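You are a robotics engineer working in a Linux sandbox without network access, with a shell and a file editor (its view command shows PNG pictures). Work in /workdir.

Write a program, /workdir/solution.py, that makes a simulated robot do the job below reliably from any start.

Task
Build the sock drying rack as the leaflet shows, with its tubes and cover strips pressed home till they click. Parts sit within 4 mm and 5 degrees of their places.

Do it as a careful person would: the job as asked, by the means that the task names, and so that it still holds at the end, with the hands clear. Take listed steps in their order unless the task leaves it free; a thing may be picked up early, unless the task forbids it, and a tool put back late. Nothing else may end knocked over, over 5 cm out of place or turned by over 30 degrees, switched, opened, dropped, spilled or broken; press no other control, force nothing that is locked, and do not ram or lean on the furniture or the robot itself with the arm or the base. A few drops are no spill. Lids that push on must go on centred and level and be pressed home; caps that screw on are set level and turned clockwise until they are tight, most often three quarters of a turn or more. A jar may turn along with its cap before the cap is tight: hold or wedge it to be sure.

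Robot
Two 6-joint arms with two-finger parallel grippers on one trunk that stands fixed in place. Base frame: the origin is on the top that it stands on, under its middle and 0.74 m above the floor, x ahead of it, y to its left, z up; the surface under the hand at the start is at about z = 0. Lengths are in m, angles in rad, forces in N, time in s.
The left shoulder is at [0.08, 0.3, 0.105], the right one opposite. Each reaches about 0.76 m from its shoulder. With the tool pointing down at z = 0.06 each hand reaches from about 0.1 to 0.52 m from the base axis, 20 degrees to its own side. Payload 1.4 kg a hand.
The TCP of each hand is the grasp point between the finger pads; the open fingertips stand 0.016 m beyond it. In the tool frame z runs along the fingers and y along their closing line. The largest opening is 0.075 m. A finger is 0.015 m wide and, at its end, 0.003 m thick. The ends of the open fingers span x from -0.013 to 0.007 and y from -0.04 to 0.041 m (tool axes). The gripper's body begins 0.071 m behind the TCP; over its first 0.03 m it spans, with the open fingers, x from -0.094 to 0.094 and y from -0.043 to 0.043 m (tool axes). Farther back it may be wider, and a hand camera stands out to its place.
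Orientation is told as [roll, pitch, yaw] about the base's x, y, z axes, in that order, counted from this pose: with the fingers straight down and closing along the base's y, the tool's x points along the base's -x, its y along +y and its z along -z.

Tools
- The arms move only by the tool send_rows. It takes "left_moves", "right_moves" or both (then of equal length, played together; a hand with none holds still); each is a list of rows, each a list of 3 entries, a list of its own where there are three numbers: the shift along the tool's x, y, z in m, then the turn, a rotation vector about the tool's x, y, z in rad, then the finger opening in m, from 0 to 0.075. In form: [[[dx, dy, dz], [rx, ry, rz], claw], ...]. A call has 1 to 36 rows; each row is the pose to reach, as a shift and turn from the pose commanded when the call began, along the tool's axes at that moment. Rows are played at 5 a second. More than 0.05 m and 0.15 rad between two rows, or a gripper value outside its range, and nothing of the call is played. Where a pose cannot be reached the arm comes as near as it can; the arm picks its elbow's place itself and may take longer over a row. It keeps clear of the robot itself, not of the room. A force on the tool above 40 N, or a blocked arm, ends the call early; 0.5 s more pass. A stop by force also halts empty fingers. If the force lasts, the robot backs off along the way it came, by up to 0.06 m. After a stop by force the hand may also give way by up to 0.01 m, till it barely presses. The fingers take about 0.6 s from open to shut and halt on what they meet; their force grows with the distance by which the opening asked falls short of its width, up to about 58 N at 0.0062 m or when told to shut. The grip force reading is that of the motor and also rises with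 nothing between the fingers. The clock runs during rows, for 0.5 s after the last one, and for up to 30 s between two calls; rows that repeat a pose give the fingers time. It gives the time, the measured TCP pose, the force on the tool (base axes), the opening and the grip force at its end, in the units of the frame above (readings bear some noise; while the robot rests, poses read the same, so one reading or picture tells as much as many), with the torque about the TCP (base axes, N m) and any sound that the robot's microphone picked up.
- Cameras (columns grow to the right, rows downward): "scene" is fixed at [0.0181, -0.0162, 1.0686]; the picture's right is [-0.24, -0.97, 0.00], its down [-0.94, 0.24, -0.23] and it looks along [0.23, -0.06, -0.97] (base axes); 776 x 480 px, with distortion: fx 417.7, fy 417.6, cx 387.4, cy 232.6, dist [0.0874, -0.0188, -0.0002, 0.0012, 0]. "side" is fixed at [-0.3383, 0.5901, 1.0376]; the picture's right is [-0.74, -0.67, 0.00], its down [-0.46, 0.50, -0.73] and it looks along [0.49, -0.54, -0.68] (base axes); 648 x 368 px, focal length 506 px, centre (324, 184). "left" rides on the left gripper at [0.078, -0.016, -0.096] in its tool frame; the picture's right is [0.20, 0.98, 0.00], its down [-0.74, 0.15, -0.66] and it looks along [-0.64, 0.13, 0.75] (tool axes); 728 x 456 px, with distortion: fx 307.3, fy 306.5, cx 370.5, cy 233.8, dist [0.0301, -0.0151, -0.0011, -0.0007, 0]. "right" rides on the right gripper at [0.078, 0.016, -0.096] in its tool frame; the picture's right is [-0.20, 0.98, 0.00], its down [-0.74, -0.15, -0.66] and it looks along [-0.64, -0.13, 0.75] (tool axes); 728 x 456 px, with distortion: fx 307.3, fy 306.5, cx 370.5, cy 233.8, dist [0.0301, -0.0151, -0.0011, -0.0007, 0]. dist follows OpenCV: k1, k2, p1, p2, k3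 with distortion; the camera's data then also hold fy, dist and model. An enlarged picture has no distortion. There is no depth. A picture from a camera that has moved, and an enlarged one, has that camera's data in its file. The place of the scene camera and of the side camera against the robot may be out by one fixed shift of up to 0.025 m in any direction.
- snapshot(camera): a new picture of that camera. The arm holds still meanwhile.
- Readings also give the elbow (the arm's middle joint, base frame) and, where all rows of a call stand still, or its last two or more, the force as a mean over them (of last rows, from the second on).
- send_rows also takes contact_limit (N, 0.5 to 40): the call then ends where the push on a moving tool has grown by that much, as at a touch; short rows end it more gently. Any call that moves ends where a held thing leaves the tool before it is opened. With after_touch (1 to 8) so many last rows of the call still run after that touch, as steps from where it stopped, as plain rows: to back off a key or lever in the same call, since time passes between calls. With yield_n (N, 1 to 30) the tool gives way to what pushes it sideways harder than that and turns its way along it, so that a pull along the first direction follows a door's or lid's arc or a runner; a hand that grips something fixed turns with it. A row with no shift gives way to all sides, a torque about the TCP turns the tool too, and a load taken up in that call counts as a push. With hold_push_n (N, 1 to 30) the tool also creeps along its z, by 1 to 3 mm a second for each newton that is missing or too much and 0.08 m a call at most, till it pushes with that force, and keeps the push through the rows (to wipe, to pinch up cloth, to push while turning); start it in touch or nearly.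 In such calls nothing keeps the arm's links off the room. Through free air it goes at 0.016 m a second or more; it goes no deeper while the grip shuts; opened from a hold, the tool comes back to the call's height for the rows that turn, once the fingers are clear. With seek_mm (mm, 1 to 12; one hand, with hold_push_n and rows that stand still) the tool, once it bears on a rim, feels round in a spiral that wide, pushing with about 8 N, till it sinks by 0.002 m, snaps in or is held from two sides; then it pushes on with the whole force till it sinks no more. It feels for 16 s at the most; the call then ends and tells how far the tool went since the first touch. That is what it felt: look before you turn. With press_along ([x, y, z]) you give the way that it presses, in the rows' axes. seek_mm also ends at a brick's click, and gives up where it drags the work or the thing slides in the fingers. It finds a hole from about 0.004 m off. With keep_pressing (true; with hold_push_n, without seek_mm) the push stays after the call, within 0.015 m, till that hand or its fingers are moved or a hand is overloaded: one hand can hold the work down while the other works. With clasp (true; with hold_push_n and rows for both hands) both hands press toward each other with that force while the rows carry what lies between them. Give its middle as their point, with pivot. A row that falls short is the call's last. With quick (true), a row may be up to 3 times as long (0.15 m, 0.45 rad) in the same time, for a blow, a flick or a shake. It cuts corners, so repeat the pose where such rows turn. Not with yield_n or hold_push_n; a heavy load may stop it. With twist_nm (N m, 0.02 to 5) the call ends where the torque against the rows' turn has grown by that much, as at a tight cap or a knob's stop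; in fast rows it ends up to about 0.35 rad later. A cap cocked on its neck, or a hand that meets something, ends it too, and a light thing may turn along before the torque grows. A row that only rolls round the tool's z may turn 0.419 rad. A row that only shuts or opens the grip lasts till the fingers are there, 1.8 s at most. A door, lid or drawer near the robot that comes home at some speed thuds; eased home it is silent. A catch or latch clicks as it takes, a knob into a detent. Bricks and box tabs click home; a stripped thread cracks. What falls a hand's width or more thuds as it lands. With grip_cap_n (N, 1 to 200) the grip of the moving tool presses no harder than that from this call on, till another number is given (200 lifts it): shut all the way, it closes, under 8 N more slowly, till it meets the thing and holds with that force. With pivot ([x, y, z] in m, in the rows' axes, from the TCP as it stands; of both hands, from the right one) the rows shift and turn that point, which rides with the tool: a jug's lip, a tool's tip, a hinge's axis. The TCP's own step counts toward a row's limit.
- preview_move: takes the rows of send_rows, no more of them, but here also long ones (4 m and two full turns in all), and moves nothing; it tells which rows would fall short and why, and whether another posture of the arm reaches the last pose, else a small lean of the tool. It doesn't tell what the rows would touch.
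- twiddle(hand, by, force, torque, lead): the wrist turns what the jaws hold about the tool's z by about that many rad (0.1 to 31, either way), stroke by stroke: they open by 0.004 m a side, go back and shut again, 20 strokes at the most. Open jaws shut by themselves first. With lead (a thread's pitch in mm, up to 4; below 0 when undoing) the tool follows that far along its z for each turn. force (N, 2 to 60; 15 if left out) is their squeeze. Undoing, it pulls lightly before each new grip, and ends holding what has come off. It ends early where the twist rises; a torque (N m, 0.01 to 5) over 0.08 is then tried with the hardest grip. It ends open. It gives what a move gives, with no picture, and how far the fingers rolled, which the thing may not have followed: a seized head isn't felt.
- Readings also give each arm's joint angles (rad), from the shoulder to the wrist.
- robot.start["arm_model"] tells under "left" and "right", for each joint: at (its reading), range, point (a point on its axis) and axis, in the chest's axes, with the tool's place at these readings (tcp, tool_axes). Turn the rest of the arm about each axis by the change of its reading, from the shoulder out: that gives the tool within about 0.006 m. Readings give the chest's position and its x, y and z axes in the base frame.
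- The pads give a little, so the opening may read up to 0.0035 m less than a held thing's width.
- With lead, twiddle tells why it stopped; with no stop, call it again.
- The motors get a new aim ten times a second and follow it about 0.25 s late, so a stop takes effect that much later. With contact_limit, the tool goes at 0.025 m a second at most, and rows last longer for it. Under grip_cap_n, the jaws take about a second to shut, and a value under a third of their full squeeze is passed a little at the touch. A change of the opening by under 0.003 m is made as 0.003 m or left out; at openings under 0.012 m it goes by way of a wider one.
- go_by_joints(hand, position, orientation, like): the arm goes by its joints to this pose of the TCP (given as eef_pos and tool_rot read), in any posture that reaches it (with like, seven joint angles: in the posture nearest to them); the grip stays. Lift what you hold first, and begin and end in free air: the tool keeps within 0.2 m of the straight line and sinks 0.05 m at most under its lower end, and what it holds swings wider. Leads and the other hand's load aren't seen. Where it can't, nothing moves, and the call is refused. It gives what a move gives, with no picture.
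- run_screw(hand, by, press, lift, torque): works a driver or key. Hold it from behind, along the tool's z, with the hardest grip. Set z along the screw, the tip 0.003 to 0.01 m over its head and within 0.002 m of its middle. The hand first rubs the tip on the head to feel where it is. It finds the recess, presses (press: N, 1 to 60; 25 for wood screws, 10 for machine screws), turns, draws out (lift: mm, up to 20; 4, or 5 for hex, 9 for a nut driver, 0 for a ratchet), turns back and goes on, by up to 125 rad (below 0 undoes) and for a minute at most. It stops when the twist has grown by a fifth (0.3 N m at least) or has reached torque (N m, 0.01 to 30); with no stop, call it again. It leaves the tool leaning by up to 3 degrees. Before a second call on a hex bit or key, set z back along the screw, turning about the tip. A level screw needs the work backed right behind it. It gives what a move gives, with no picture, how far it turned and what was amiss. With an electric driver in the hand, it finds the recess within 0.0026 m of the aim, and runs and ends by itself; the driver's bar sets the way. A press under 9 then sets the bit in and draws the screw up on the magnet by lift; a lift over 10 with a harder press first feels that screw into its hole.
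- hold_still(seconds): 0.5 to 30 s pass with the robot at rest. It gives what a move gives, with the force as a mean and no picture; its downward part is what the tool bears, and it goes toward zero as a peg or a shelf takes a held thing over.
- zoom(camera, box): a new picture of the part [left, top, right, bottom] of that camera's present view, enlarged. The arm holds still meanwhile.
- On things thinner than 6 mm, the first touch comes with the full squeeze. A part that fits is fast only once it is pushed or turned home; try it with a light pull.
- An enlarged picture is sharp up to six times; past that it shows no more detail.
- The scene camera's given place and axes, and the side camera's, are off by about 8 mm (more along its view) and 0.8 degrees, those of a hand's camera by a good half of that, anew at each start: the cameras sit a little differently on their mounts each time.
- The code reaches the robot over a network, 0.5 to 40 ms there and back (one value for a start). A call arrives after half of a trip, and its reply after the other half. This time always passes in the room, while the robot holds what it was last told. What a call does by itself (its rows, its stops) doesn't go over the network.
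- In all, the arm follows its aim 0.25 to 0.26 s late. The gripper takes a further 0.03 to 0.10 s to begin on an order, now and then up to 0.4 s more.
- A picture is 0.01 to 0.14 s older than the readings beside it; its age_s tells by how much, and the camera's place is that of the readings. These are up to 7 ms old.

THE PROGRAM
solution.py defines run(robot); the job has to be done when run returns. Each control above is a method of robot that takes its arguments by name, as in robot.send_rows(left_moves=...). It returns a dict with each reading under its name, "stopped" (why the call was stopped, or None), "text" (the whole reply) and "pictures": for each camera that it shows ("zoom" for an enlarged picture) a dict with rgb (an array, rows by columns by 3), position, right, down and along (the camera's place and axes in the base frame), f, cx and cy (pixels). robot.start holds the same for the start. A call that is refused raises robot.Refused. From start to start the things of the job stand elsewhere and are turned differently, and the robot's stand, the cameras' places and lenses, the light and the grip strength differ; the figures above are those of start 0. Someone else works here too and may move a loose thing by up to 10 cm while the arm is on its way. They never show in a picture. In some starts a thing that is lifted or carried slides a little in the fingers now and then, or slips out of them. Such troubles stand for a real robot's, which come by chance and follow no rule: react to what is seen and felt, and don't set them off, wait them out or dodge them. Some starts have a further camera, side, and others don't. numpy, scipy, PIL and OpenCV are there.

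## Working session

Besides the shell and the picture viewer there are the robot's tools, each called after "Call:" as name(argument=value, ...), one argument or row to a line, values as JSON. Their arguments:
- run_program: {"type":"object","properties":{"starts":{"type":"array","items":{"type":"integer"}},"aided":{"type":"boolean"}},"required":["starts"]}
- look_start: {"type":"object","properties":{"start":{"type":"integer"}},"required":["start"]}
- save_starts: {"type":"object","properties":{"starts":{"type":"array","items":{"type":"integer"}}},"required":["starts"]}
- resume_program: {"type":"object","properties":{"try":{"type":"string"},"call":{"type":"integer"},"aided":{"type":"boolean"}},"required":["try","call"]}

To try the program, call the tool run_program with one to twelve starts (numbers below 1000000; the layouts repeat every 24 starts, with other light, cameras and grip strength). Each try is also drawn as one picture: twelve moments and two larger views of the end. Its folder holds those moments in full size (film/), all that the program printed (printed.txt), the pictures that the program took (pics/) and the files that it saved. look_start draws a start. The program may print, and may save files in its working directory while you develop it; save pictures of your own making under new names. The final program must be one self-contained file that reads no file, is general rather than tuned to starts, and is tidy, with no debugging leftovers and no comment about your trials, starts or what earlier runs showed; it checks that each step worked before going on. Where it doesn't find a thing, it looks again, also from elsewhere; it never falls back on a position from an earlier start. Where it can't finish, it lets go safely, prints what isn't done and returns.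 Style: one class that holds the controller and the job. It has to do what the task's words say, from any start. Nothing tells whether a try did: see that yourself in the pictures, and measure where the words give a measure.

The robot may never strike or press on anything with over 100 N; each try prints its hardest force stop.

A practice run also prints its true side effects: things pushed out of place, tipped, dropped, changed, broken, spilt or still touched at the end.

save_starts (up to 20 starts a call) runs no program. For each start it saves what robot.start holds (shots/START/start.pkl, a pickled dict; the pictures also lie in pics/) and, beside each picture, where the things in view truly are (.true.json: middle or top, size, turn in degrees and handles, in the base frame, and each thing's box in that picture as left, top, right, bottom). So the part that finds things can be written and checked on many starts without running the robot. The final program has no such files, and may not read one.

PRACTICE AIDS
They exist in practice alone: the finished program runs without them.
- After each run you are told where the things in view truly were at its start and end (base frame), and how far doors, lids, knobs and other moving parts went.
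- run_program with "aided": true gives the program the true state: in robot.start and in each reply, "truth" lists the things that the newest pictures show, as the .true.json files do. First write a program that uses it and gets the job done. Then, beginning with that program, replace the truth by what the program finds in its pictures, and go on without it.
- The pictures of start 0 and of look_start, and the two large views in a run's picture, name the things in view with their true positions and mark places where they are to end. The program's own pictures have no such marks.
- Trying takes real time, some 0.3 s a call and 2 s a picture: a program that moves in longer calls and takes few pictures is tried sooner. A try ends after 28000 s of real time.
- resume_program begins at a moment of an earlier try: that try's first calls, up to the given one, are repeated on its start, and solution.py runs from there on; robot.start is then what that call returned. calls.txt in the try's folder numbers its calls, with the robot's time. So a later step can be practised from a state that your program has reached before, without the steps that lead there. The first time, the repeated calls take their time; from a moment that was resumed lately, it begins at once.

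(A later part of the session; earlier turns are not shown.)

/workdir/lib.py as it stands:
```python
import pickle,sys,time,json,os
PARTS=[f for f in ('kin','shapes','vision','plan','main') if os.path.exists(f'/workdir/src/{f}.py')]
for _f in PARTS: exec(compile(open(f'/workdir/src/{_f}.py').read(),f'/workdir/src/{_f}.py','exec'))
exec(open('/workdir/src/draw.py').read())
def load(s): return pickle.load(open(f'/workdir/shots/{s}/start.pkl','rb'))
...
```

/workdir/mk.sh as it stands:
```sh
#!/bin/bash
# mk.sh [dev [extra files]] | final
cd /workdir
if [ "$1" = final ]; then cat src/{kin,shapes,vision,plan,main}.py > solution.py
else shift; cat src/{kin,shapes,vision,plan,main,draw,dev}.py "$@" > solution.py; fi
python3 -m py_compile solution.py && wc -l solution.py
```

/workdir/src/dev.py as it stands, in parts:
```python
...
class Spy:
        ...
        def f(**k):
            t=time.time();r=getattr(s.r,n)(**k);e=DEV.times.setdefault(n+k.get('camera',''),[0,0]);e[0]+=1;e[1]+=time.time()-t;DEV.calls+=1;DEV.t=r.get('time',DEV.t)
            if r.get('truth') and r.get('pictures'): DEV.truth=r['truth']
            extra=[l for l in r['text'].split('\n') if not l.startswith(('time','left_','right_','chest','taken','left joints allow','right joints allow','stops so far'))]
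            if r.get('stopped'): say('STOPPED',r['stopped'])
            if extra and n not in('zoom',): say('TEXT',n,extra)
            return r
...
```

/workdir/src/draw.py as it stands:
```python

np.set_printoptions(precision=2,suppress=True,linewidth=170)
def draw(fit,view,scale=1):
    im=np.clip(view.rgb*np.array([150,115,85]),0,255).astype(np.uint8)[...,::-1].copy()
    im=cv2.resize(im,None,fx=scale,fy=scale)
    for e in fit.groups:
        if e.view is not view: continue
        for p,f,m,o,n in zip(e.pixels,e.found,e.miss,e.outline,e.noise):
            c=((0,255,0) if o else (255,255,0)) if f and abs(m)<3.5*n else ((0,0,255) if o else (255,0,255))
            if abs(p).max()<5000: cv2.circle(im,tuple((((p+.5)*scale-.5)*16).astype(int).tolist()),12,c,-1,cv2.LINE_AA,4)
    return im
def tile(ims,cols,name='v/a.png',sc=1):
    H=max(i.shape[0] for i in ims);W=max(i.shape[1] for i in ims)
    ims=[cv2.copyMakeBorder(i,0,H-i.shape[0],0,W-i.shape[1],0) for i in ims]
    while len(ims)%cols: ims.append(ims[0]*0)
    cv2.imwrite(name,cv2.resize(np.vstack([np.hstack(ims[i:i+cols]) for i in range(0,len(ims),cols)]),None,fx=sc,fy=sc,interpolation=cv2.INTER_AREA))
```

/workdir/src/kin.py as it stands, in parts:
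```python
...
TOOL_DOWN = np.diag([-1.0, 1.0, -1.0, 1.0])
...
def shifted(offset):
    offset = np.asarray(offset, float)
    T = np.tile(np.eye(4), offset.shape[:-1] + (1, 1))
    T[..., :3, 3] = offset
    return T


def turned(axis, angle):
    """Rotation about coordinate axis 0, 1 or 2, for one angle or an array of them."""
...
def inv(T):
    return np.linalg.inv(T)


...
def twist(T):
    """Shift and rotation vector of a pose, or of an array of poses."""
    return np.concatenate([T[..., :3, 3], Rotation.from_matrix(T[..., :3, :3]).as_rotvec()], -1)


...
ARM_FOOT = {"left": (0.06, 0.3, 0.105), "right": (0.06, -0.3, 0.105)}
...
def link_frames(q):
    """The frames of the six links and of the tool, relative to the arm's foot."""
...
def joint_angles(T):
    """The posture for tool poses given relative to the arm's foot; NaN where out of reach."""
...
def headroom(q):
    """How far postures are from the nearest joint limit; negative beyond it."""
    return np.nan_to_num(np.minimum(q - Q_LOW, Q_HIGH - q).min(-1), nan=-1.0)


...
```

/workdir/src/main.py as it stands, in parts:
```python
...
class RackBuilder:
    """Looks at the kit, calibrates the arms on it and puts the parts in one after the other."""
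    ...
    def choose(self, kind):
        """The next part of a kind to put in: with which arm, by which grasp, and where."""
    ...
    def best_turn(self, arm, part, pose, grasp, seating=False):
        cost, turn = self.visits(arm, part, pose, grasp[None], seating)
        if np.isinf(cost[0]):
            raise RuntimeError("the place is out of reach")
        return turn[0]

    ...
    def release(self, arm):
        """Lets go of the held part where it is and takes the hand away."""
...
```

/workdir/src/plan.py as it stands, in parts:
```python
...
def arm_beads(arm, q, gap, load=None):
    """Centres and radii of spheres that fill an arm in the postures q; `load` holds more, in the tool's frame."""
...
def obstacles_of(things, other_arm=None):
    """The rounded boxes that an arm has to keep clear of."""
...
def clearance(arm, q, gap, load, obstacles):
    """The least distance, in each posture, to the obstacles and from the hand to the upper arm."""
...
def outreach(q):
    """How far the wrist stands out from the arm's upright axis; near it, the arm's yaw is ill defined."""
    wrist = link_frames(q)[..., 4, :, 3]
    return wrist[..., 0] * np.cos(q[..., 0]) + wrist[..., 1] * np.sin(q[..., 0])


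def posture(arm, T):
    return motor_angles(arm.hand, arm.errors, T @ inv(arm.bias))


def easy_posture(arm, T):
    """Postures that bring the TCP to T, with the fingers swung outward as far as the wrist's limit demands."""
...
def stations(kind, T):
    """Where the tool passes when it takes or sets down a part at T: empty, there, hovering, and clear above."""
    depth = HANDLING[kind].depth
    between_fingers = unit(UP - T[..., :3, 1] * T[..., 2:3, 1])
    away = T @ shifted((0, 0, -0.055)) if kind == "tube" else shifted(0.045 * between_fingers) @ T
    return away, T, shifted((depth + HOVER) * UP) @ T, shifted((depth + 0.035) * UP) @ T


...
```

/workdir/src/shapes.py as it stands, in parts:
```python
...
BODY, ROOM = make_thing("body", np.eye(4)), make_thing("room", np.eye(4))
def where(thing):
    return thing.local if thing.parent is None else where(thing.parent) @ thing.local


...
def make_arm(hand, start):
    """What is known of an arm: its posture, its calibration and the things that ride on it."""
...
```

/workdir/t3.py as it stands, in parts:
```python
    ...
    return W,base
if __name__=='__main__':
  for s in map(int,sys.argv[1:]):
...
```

View /workdir/v/a.png

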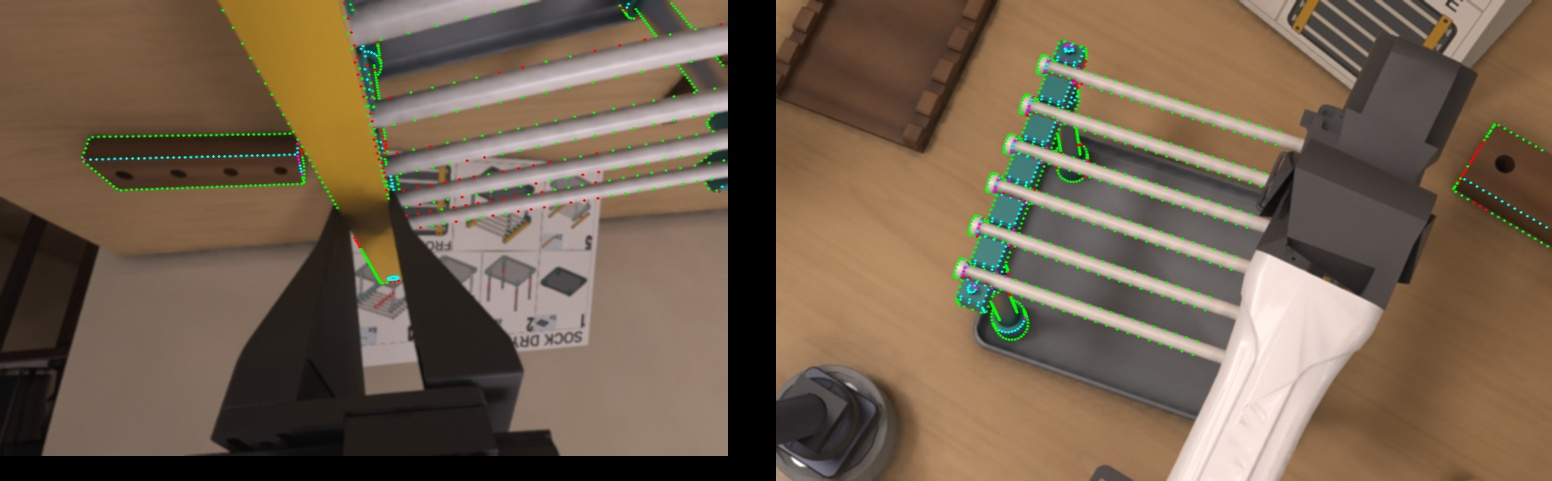

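```bash
cd /workdir
cat >> lib.py <<'E'
def state(run,s,call=None):
    d=f'/workdir/runs/{run:03d}_start{s}/st';calls=sorted(int(f[:-4]) for f in os.listdir(d))
    c=max(k for k in calls if call is None or k<=call);b=RackBuilder.__new__(RackBuilder);vars(b).update(pickle.load(open(f'{d}/{c}.pkl','rb')));b.call=c;return b
SERIALS=itertools.count(5000)
E
cat > t8.py <<'E'
from lib import *
for s,c in((2,454),(2,469),(2,478),(2,491),(4,509),(4,524),(4,537),(4,550),(6,460)):
    b=state(14,s,c);arm,p,g,seat=b.choose('strip');T=where(p)@b.best_turn(arm,p,where(p),g)@g
    q=np.array([easy_posture(arm,stations('strip',T)[0]),posture(arm,T)]);e=arm.errors;arm.errors=np.zeros(24)
    cc,r=arm_beads(arm,q,0.042);ob=obstacles_of([BODY]);P=cc.reshape(-1,3)
    sq=sum(np.maximum(np.abs(P@t+s_)-h,0)**2 for t,s_,h in zip(ob.turns,ob.shifts,ob.halves))
    D=((np.sqrt(sq)-ob.radii).reshape(len(q),len(r),-1)-r[:,None])[1]
    print(s,b.call,arm.hand,q[1],'tcp',T[:3,3],'foot',e[12:14]*1000,'D',(D.min(0)*1000).round(),D.argmin(0))
E
python3 t8.py; grep -B3 -A8 "rail is no" runs/014_start3/log.txt | grep "rail true\|PICK\|fit" | cut -c1-150;  grep "locate rail" runs/014_start3/log.txt | cut -c1-150; grep -A8 "PLACED rail" runs/014_start3/log.txt | grep "PICK"
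```

```text
2 447 right [ 1.21 -0.54  2.66  0.86 -0.52 -1.19] tcp [ 0.06 -0.13  0.02] foot [-8.5  8.8] D [ 62.  76. 331. 296.  33.  27.] [47 47 12 47 27 51]
2 462 right [ 1.08 -0.54  2.68  0.86 -0.66 -1.32] tcp [ 0.06 -0.13  0.02] foot [-8.45  8.76] D [ 72.  82. 338. 304.  34.  26.] [47 38 47 47 27 50]
2 477 right [ 0.87 -0.5   2.64  1.07  0.49  1.57] tcp [ 0.17 -0.22  0.02] foot [-8.44  8.73] D [101.  87. 364. 317.  21.  39.] [27 27 27 27 15 30]
2 484 right [ 1.09 -0.53  2.65  0.93 -0.53 -1.33] tcp [ 0.08 -0.14  0.02] foot [-8.44  8.73] D [ 79.  89. 342. 306.  36.  17.] [47 47 12 47 23 52]
4 503 right [ 1.46 -0.26  2.59  0.17 -0.06 -0.09] tcp [ 0.09 -0.03  0.02] foot [14.69 -7.09] D [  7.  11. 227. 201.  69.  29.] [20 59 67 67 27 27]
4 516 right [ 1.46 -0.26  2.57  0.17 -0.06 -0.08] tcp [ 0.09 -0.03  0.02] foot [14.73 -7.2 ] D [  7.  10. 224. 200.  71.  31.] [20 58 67 67 27 27]
4 531 right [ 1.43 -0.43  2.63  0.43 -0.06 -0.13] tcp [ 0.1  -0.09  0.02] foot [14.71 -7.33] D [ 21.  37. 271. 240.  17.  20.] [20 60 67 67 27 27]
4 544 right [ 1.43 -0.44  2.63  0.44 -0.06 -0.12] tcp [ 0.1  -0.09  0.02] foot [14.71 -7.33] D [ 21.  38. 274. 242.  14.  21.] [20 60 67 67 27 27]
6 457 left [-1.39  0.62  1.57  0.13  0.14  0.22] tcp [ 0.14 -0.24  0.02] foot [-3.16  0.1 ] D [ 33.  89.  92. 184.   3.  19.] [ 3 27  0  0 47 34]
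[216 401s]   fit 58 right: holder 1.00/53 rail 0.00/105 strip 0.74/187 | scene: rail 0.00/25
[216 401s]     rail true [ 361. -434.   24.] tilt 0 est-true [ 61.4 -47.4  -0.5]
[220 412s]   fit 59 scene: base 0.99/123 holder 0.99/121 rail 0.48/340 rod 0.99/629 strip 1.00/481 tube 0.99/198
[221 412s]   fit 60 scene: base 0.97/119 rail 0.96/157 tube 0.99/201
[222 412s]   fit 61 scene: rail 0.00/148
[9 20s] locate rail True rail true [ 349. -500.   24.] tilt 0 est-true [ 23.  -11.1  -0.5]
[10 20s] locate rail True rail true [ 400. -470.   24.] tilt 0 est-true [ 22.8 -11.2  -0.5]
[224 412s] locate rail True rail true [ 361. -434.   24.] tilt 0 est-true [ 22.8 -11.4  -0.5]
[212 391s] ==== PICK right rail [ 422.4 -481.4   23.5] grasp [20.  0. 33.] 23.0
[252 463s] ==== PICK left rod [347.1 165.6  22.9] grasp [0. 0. 6.] 30.0
```

```bash
cd /workdir
cat > exp/preview.py <<'E'

def run(robot):
    import pickle
    rng=np.random.default_rng(int(robot.start['pictures']['scene']['rgb'].sum()));out=[]
    arm=make_arm('right',robot.start);arm.errors=np.zeros(24);q0=arm.q;n=150000
    T=shifted(rng.uniform((-.05,-.55,-.05),(.35,.3,.27),(n,3)))@turned(2,rng.uniform(0,7,n))@turned(1,rng.uniform(0,1.1,n))@turned(2,rng.uniform(0,7,n))@TOOL_DOWN
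    T[::2,2,3]=rng.uniform(.01,.04,n//2)
    Q=joint_angles(inv(shifted(ARM_FOOT['right']))@T);Q=Q[headroom(Q)>.01];Q=Q[outreach(Q)>.04][:12000]
    c=np.concatenate([clearance(arm,x,.03,None,obstacles_of([BODY])) for x in np.array_split(Q,20)]);Q=Q[(c>-.012)&(c<.055)][:1300]
    for i,q in enumerate(Q):
        m=twist(inv(link_frames(q0)[6])@link_frames(q)[6]);gap=(0.0,0.045)[i%2]
        try: t=robot.preview_move(right_moves=[[m[:3].tolist(),m[3:].tolist(),gap]])['text']
        except robot.Refused as e: t='REFUSED '+str(e)
        out.append((q,gap,t))
    pickle.dump(out,open('pre.pkl','wb'))
E
./mk.sh dev exp/preview.py
```

```text
1585 solution.py
```

Call:
run_program(
  starts=[10,11],
  aided=true,
)

```text
start 10: the program ran to its end; ended at 8 s after 1300 calls; force stops 0; side effects: none; picture: runs/015_start10/film.png
truly, at the start (base frame, m): rack base middle [0.243, -0.343, 0.017], turned -91.0 degrees; notched rail middle [0.055, -0.646, 0.024], turned -8.0 degrees; notched rail middle [0.276, -0.751, 0.024], turned -177.0 degrees; drying rod middle [0.221, 0.005, 0.023], turned -95.0 degrees; drying rod middle [0.254, 0.002, 0.023], turned -95.0 degrees; drying rod middle [0.288, -0.001, 0.023], turned -95.0 degrees; drying rod middle [0.322, -0.004, 0.023], turned -95.0 degrees; drying rod middle [0.356, -0.007, 0.023], turned -95.0 degrees; drying rod middle [0.39, -0.01, 0.023], turned -95.0 degrees; upright tube middle [0.408, -0.585, 0.085], turned -67.0 degrees; upright tube middle [0.431, -0.64, 0.085], turned -67.0 degrees; upright tube middle [0.455, -0.695, 0.085], turned -67.0 degrees; upright tube middle [0.478, -0.751, 0.085], turned -67.0 degrees; cover strip middle [0.123, -0.619, 0.005], turned -7.0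 degrees; cover strip middle [0.223, -0.615, 0.005], turned 5.0 degrees; small hanger middle [0.397, 0.375, 0.005], turned -90.0 degrees
truly, at the end (base frame, m): rack base middle [0.243, -0.343, 0.017], turned -91.0 degrees; notched rail middle [0.055, -0.646, 0.024], turned -8.0 degrees; notched rail middle [0.276, -0.751, 0.024], turned -177.0 degrees; drying rod middle [0.221, 0.005, 0.023], turned -95.0 degrees; drying rod middle [0.254, 0.002, 0.023], turned -95.0 degrees; drying rod middle [0.288, -0.001, 0.023], turned -95.0 degrees; drying rod middle [0.322, -0.004, 0.023], turned -95.0 degrees; drying rod middle [0.356, -0.007, 0.023], turned -95.0 degrees; drying rod middle [0.39, -0.01, 0.023], turned -95.0 degrees; upright tube middle [0.408, -0.585, 0.085], turned -67.0 degrees; upright tube middle [0.431, -0.64, 0.085], turned -67.0 degrees; upright tube middle [0.455, -0.695, 0.085], turned -67.0 degrees; upright tube middle [0.478, -0.751, 0.085], turned -67.0 degrees; cover strip middle [0.123, -0.619, 0.005], turned -7.0 degrees; cover strip middle [0.223, -0.615, 0.005], turned 5.0 degrees; small hanger middle [0.397, 0.375, 0.005], turned -90.0 degrees

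start 11: the program ran to its end; ended at 11 s after 1300 calls; force stops 0; side effects: none; picture: runs/015_start11/film.png
truly, at the start (base frame, m): rack base middle [0.278, -0.225, 0.017], turned 177.0 degrees; notched rail middle [0.405, -0.771, 0.024], turned 115.0 degrees; notched rail middle [0.303, -0.578, 0.024], turned -4.0 degrees; drying rod middle [0.209, 0.059, 0.023], turned -79.0 degrees; drying rod middle [0.243, 0.065, 0.023], turned -79.0 degrees; drying rod middle [0.276, 0.072, 0.023], turned -79.0 degrees; drying rod middle [0.309, 0.078, 0.023], turned -79.0 degrees; drying rod middle [0.343, 0.085, 0.023], turned -79.0 degrees; drying rod middle [0.376, 0.092, 0.023], turned -79.0 degrees; upright tube middle [0.476, -0.481, 0.085], turned -98.0 degrees; upright tube middle [0.468, -0.54, 0.085], turned -98.0 degrees; upright tube middle [0.46, -0.6, 0.085], turned -98.0 degrees; upright tube middle [0.453, -0.659, 0.085], turned -98.0 degrees; cover strip middle [0.204, -0.575, 0.005], turned 2.0 degrees; cover strip middle [0.099, -0.535, 0.005], turned -146.0 degrees; small hanger middle [0.447, 0.425, 0.005], turned -90.0 degrees
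truly, at the end (base frame, m): rack base middle [0.278, -0.225, 0.017], turned 177.0 degrees; notched rail middle [0.405, -0.771, 0.024], turned 115.0 degrees; notched rail middle [0.303, -0.578, 0.024], turned -4.0 degrees; drying rod middle [0.209, 0.059, 0.023], turned -79.0 degrees; drying rod middle [0.243, 0.065, 0.023], turned -79.0 degrees; drying rod middle [0.276, 0.072, 0.023], turned -79.0 degrees; drying rod middle [0.309, 0.078, 0.023], turned -79.0 degrees; drying rod middle [0.343, 0.085, 0.023], turned -79.0 degrees; drying rod middle [0.376, 0.092, 0.023], turned -79.0 degrees; upright tube middle [0.476, -0.481, 0.085], turned -98.0 degrees; upright tube middle [0.468, -0.54, 0.085], turned -98.0 degrees; upright tube middle [0.46, -0.6, 0.085], turned -98.0 degrees; upright tube middle [0.453, -0.659, 0.085], turned -98.0 degrees; cover strip middle [0.204, -0.575, 0.005], turned 2.0 degrees; cover strip middle [0.099, -0.535, 0.005], turned -146.0 degrees; small hanger middle [0.447, 0.425, 0.005], turned -90.0 degrees
```

```bash
cd /workdir && cat > t9.py <<'E'
from lib import *
import collections
o=sum((pickle.load(open(f'runs/015_start{s}/pre.pkl','rb')) for s in(10,11)),[])
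arm=make_arm('right',load(10));arm.errors=np.zeros(24)
Q=np.array([x[0] for x in o]);G=np.array([x[1] for x in o]);bad=np.array(['no clear posture' in x[2] for x in o]);ok=np.array(['every row' in x[2] for x in o])
if __name__=='__main__':
  for k,v in collections.Counter(re.sub(r'short by [^;)]*','',re.sub(r'[-0-9.]+','N',t))[43:190] for *_,t in o).most_common(7): print(v,k)
  for gap in(0,.045):
    m=G==gap;c=clearance(arm,Q[m],gap,None,obstacles_of([BODY]))*1000
    print(gap,[(int(a),int((bad[m]&k).sum()),int((ok[m]&k).sum()),int(k.sum())) for a in range(-15,55,5) for k in[(c>=a)&(c<a+5)]])
E
python3 t9.py
```

```text
1388 
408 the arm would meet the robot's body; ; no clear posture reaches the last pose from here; it does with the tool turned by [N, N, N] rad about the ba
389 the arm would meet the robot's body; ; no clear posture reaches the last pose from here)
257 the arm would meet the robot's body; ; another posture of the arm reaches the last pose)
79 joint N at its end (N is at the shoulder); ; another posture of the arm reaches the last pose)
28 joint N at its end (N is at the shoulder); ; no clear posture reaches the last pose from here; it does with the tool turned by [N, N, N] rad about 
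24 the arm would meet the other arm; ; no clear posture reaches the last pose from here; it does with the tool turned by [N, N, N] rad about the base 
0 [(-15, 36, 7, 45), (-10, 68, 24, 104), (-5, 80, 22, 113), (0, 48, 30, 82), (5, 37, 44, 95), (10, 49, 33, 101), (15, 27, 42, 88), (20, 24, 45, 83), (25, 27, 66, 105), (30, 13, 64, 82), (35, 14, 81, 100), (40, 2, 65, 81), (45, 4, 85, 103), (50, 1, 71, 82)]
0.045 [(-15, 30, 5, 35), (-10, 67, 12, 90), (-5, 109, 32, 152), (0, 56, 28, 94), (5, 57, 30, 104), (10, 42, 31, 94), (15, 26, 64, 106), (20, 19, 65, 106), (25, 17, 67, 99), (30, 9, 84, 114), (35, 3, 77, 87), (40, 0, 59, 69), (45, 2, 56, 72), (50, 0, 64, 67)]
```

```bash
cd /workdir && cat > t10.py <<'E'
from t9 import *
from scipy.optimize import minimize
body=np.array(["robot's body" in x[2] for x in o]);use=ok|(bad&body);Qs=Q[use];y=ok[use]*2.-1
F=link_frames(Qs)
def seg(p,a,b):
    d=b-a;t=np.clip(np.sum((p-a)*d,-1)/np.sum(d*d,-1),0,1);return np.linalg.norm(p-a-t[...,None]*d,axis=-1)
def boxd(p,c,h): 
    e=np.abs(p-c)-h;return np.linalg.norm(np.maximum(e,0),axis=-1)+np.minimum(e.max(-1),0)
K=int(sys.argv[1])
hand0=np.array([(0,0,0,25),(85,16,-105,35),(-45,0,-70,55),(-44,0,-140,45),(-10,0,-35,35),(-80,0,-60,30),(40,16,-110,25)])[:K].ravel()
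x0=np.r_[hand0, 0,60,40,  0,10,38,100,10,0,  -10,0,35, 60,10,  35, 35,50].astype(float)
def dist(x):
    x=x/1000;H=x[:4*K].reshape(-1,4);fx,fz,fr,px,pz,hx,hy,hz,pr,ox,oy,orr,br,bz,ur,fore,elb=x[4*K:]
    P=H[:,:3]@F[:,6,:3,:3].transpose(0,2,1)+F[:,6,None,:3,3]
    A=np.array([(-.03,0,.02),(-.06,0,.1),(-.06,0,.17),(-.06,0,.245)])@F[:,2,:3,:3].transpose(0,2,1)+F[:,2,None,:3,3]
    P=np.concatenate([P,A],1);r=np.r_[H[:,3],elb,fore,fore,fore]
    up=seg(P,F[:,1,None,:3,3],F[:,2,None,:3,3])-ur;up[:,K:]=1
    D=[up,np.hypot(P[...,0]-(ox-.06),P[...,1]-.3-oy)-orr,np.linalg.norm(P-(ox-.06,.3+oy,bz),axis=-1)-br]
    for yy in(0,.6): D+=[seg(P,np.array([fx,yy,0]),np.array([fx,yy,fz]))-fr,boxd(P,(px,yy,pz),(hx,hy,hz))-pr]
    return (np.stack(D,-1)-r[:,None])*1000
def loss(x,s):
    D=dist(x).reshape(len(y),-1);m=D.min(1);d=m-s/2*np.log(np.exp(-(D-m[:,None])/(s/2)).sum(1))
    return np.logaddexp(0,-y*d/s).clip(0,4).sum()+np.sum(((x-x0)/25)**2)/2
x=x0
for s in(6,3,1.5): x=minimize(loss,x,args=(s,),method='L-BFGS-B',options=dict(maxiter=40,eps=1e-3)).x
D=dist(x);d=D.min((1,2));print(x[:4*K].reshape(-1,4).round(),'\nfoot',x[4*K:][:3].round(),'plate',x[4*K:][3:9].round(),'pole',x[4*K:][9:14].round(),'up,fore,elb',x[-3:].round())
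w=y*d<0;print('wrong',w.sum(),'of',len(y),'false ok at',np.sort(d[w&(y<0)]).round()[-14:],'false bad at',np.sort(d[w&(y>0)]).round()[:8])
print(collections.Counter(np.unravel_index(k.argmin(),k.shape)[1].item() for k in D[y<0]),collections.Counter(np.unravel_index(k.argmin(),k.shape)[0].item() for k in D[y<0]))
E
export OMP_NUM_THREADS=1; (python3 t10.py 4 > /tmp/a.txt & python3 t10.py 7 > /tmp/b.txt; wait; cat /tmp/a.txt /tmp/b.txt)
```

```text
[[   4.   37.   10.   19.]
 [  85.   22. -110.   25.]
 [ -25.   -1.  -60.   78.]
 [ -92.   35. -100.   34.]] 
foot [-13.  40.  42.] plate [-29. -60.  36.  78. -10.  25.] pole [-30.  -1.   7.  55. -50.] up,fore,elb [32. 30. 50.]
wrong 99 of 2185 false ok at [ 4.  7.  7.  7.  8.  8. 11. 11. 12. 13. 14. 16. 22. 23.] false bad at [-20. -19. -19. -18. -16. -16. -16. -15.]
Counter({4: 514, 0: 136, 2: 79, 6: 48, 3: 18, 1: 2}) Counter({2: 664, 1: 72, 0: 41, 3: 20})
[[   8.   28.   -4.   28.]
 [  79.    7.  -94.   17.]
 [ -23.   -1.  -60.   78.]
 [ -75.   30.  -72.   49.]
 [ -10.    0.  -35.   35.]
 [ -77.   -0.  -61.   27.]
 [  91.   26. -114.   22.]] 
foot [-13.  37.  41.] plate [-27. -55.  31.  73. -19.  31.] pole [-35.  -0.   1.  66. -75.] up,fore,elb [33. 32. 50.]
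wrong 101 of 2185 false ok at [ 3.  3.  4.  4.  5.  8.  9.  9. 10. 12. 13. 13. 14. 18.] false bad at [-25. -21. -19. -17. -17. -16. -16. -16.]
Counter({4: 512, 0: 134, 2: 84, 6: 48, 3: 17, 1: 2}) Counter({2: 604, 3: 62, 0: 60, 6: 54, 1: 17})
```

```bash
cd /workdir && wc -l src/*.py && cat mk.sh brief.sh resume.sh sub.py lib.py
```

```text
   71 src/dev.py
   16 src/draw.py
  171 src/kin.py
  479 src/main.py
  262 src/plan.py
  278 src/shapes.py
  293 src/vision.py
 1570 total
#!/bin/bash
# mk.sh [dev [extra files]] | final
cd /workdir
if [ "$1" = final ]; then cat src/{kin,shapes,vision,plan,main}.py > solution.py
else shift; cat src/{kin,shapes,vision,plan,main,draw,dev}.py "$@" > solution.py; fi
python3 -m py_compile solution.py && wc -l solution.py
#!/bin/bash
# brief.sh RUN : one line of events per start
for d in /workdir/runs/$(printf %03d $1)_start*; do echo -n "${d##*/}: "; grep "====\|!!\|TEXT\|Error" $d/log.txt | grep -v "PLACE \|TEXT.*reach\|TEXT.*stopped\|raise " | sed -E "s/^\[([0-9]+) [0-9]+s\] /\1 /; s/[0-9]+ ==== PICK (.)[a-z]+ ([a-z]+).*/\1-\2/; s/[0-9]+ ==== PLACED.*/ok/; s/[0-9]+ TEXT send_rows \['heard: snap'\]/*/; s/[0-9]+ ==== PRESS/P/" | sed -E "s,TROUBLE RuntimeError: ,,; s,out of reach. approached.*would,would," | cut -c1-50 | tr -s ' ' | tr '\n' ' '; echo; done
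#!/bin/bash
# resume.sh RUN START CALL [extra] : builds a dev solution that goes on from the saved state
cd /workdir; python3 -c "
import zlib,base64
print('import zlib,base64\nRESUME=zlib.decompress(base64.b64decode(%r))'%base64.b64encode(zlib.compress(open('runs/%03d_start$2/st/$3.pkl'%$1,'rb').read())));print('DEV.calls=$3;SERIALS=itertools.count(1000)')" > exp/state.py; ./mk.sh dev exp/state.py $4
def sub(f,*pairs):
    p=f'/workdir/src/{f}.py';s=open(p).read()
    for a,b in zip(pairs[::2],pairs[1::2]):
        assert s.count(a)==1,(s.count(a),a)
        s=s.replace(a,b)
    open(p,'w').write(s)
import pickle,sys,time,json,os
PARTS=[f for f in ('kin','shapes','vision','plan','main') if os.path.exists(f'/workdir/src/{f}.py')]
for _f in PARTS: exec(compile(open(f'/workdir/src/{_f}.py').read(),f'/workdir/src/{_f}.py','exec'))
exec(open('/workdir/src/draw.py').read())
def load(s): return pickle.load(open(f'/workdir/shots/{s}/start.pkl','rb'))
def state(run,s,call=None):
    d=f'/workdir/runs/{run:03d}_start{s}/st';calls=sorted(int(f[:-4]) for f in os.listdir(d))
    c=max(k for k in calls if call is None or k<=call);b=RackBuilder.__new__(RackBuilder);vars(b).update(pickle.load(open(f'{d}/{c}.pkl','rb')));b.call=c;return b
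SERIALS=itertools.count(5000)
```

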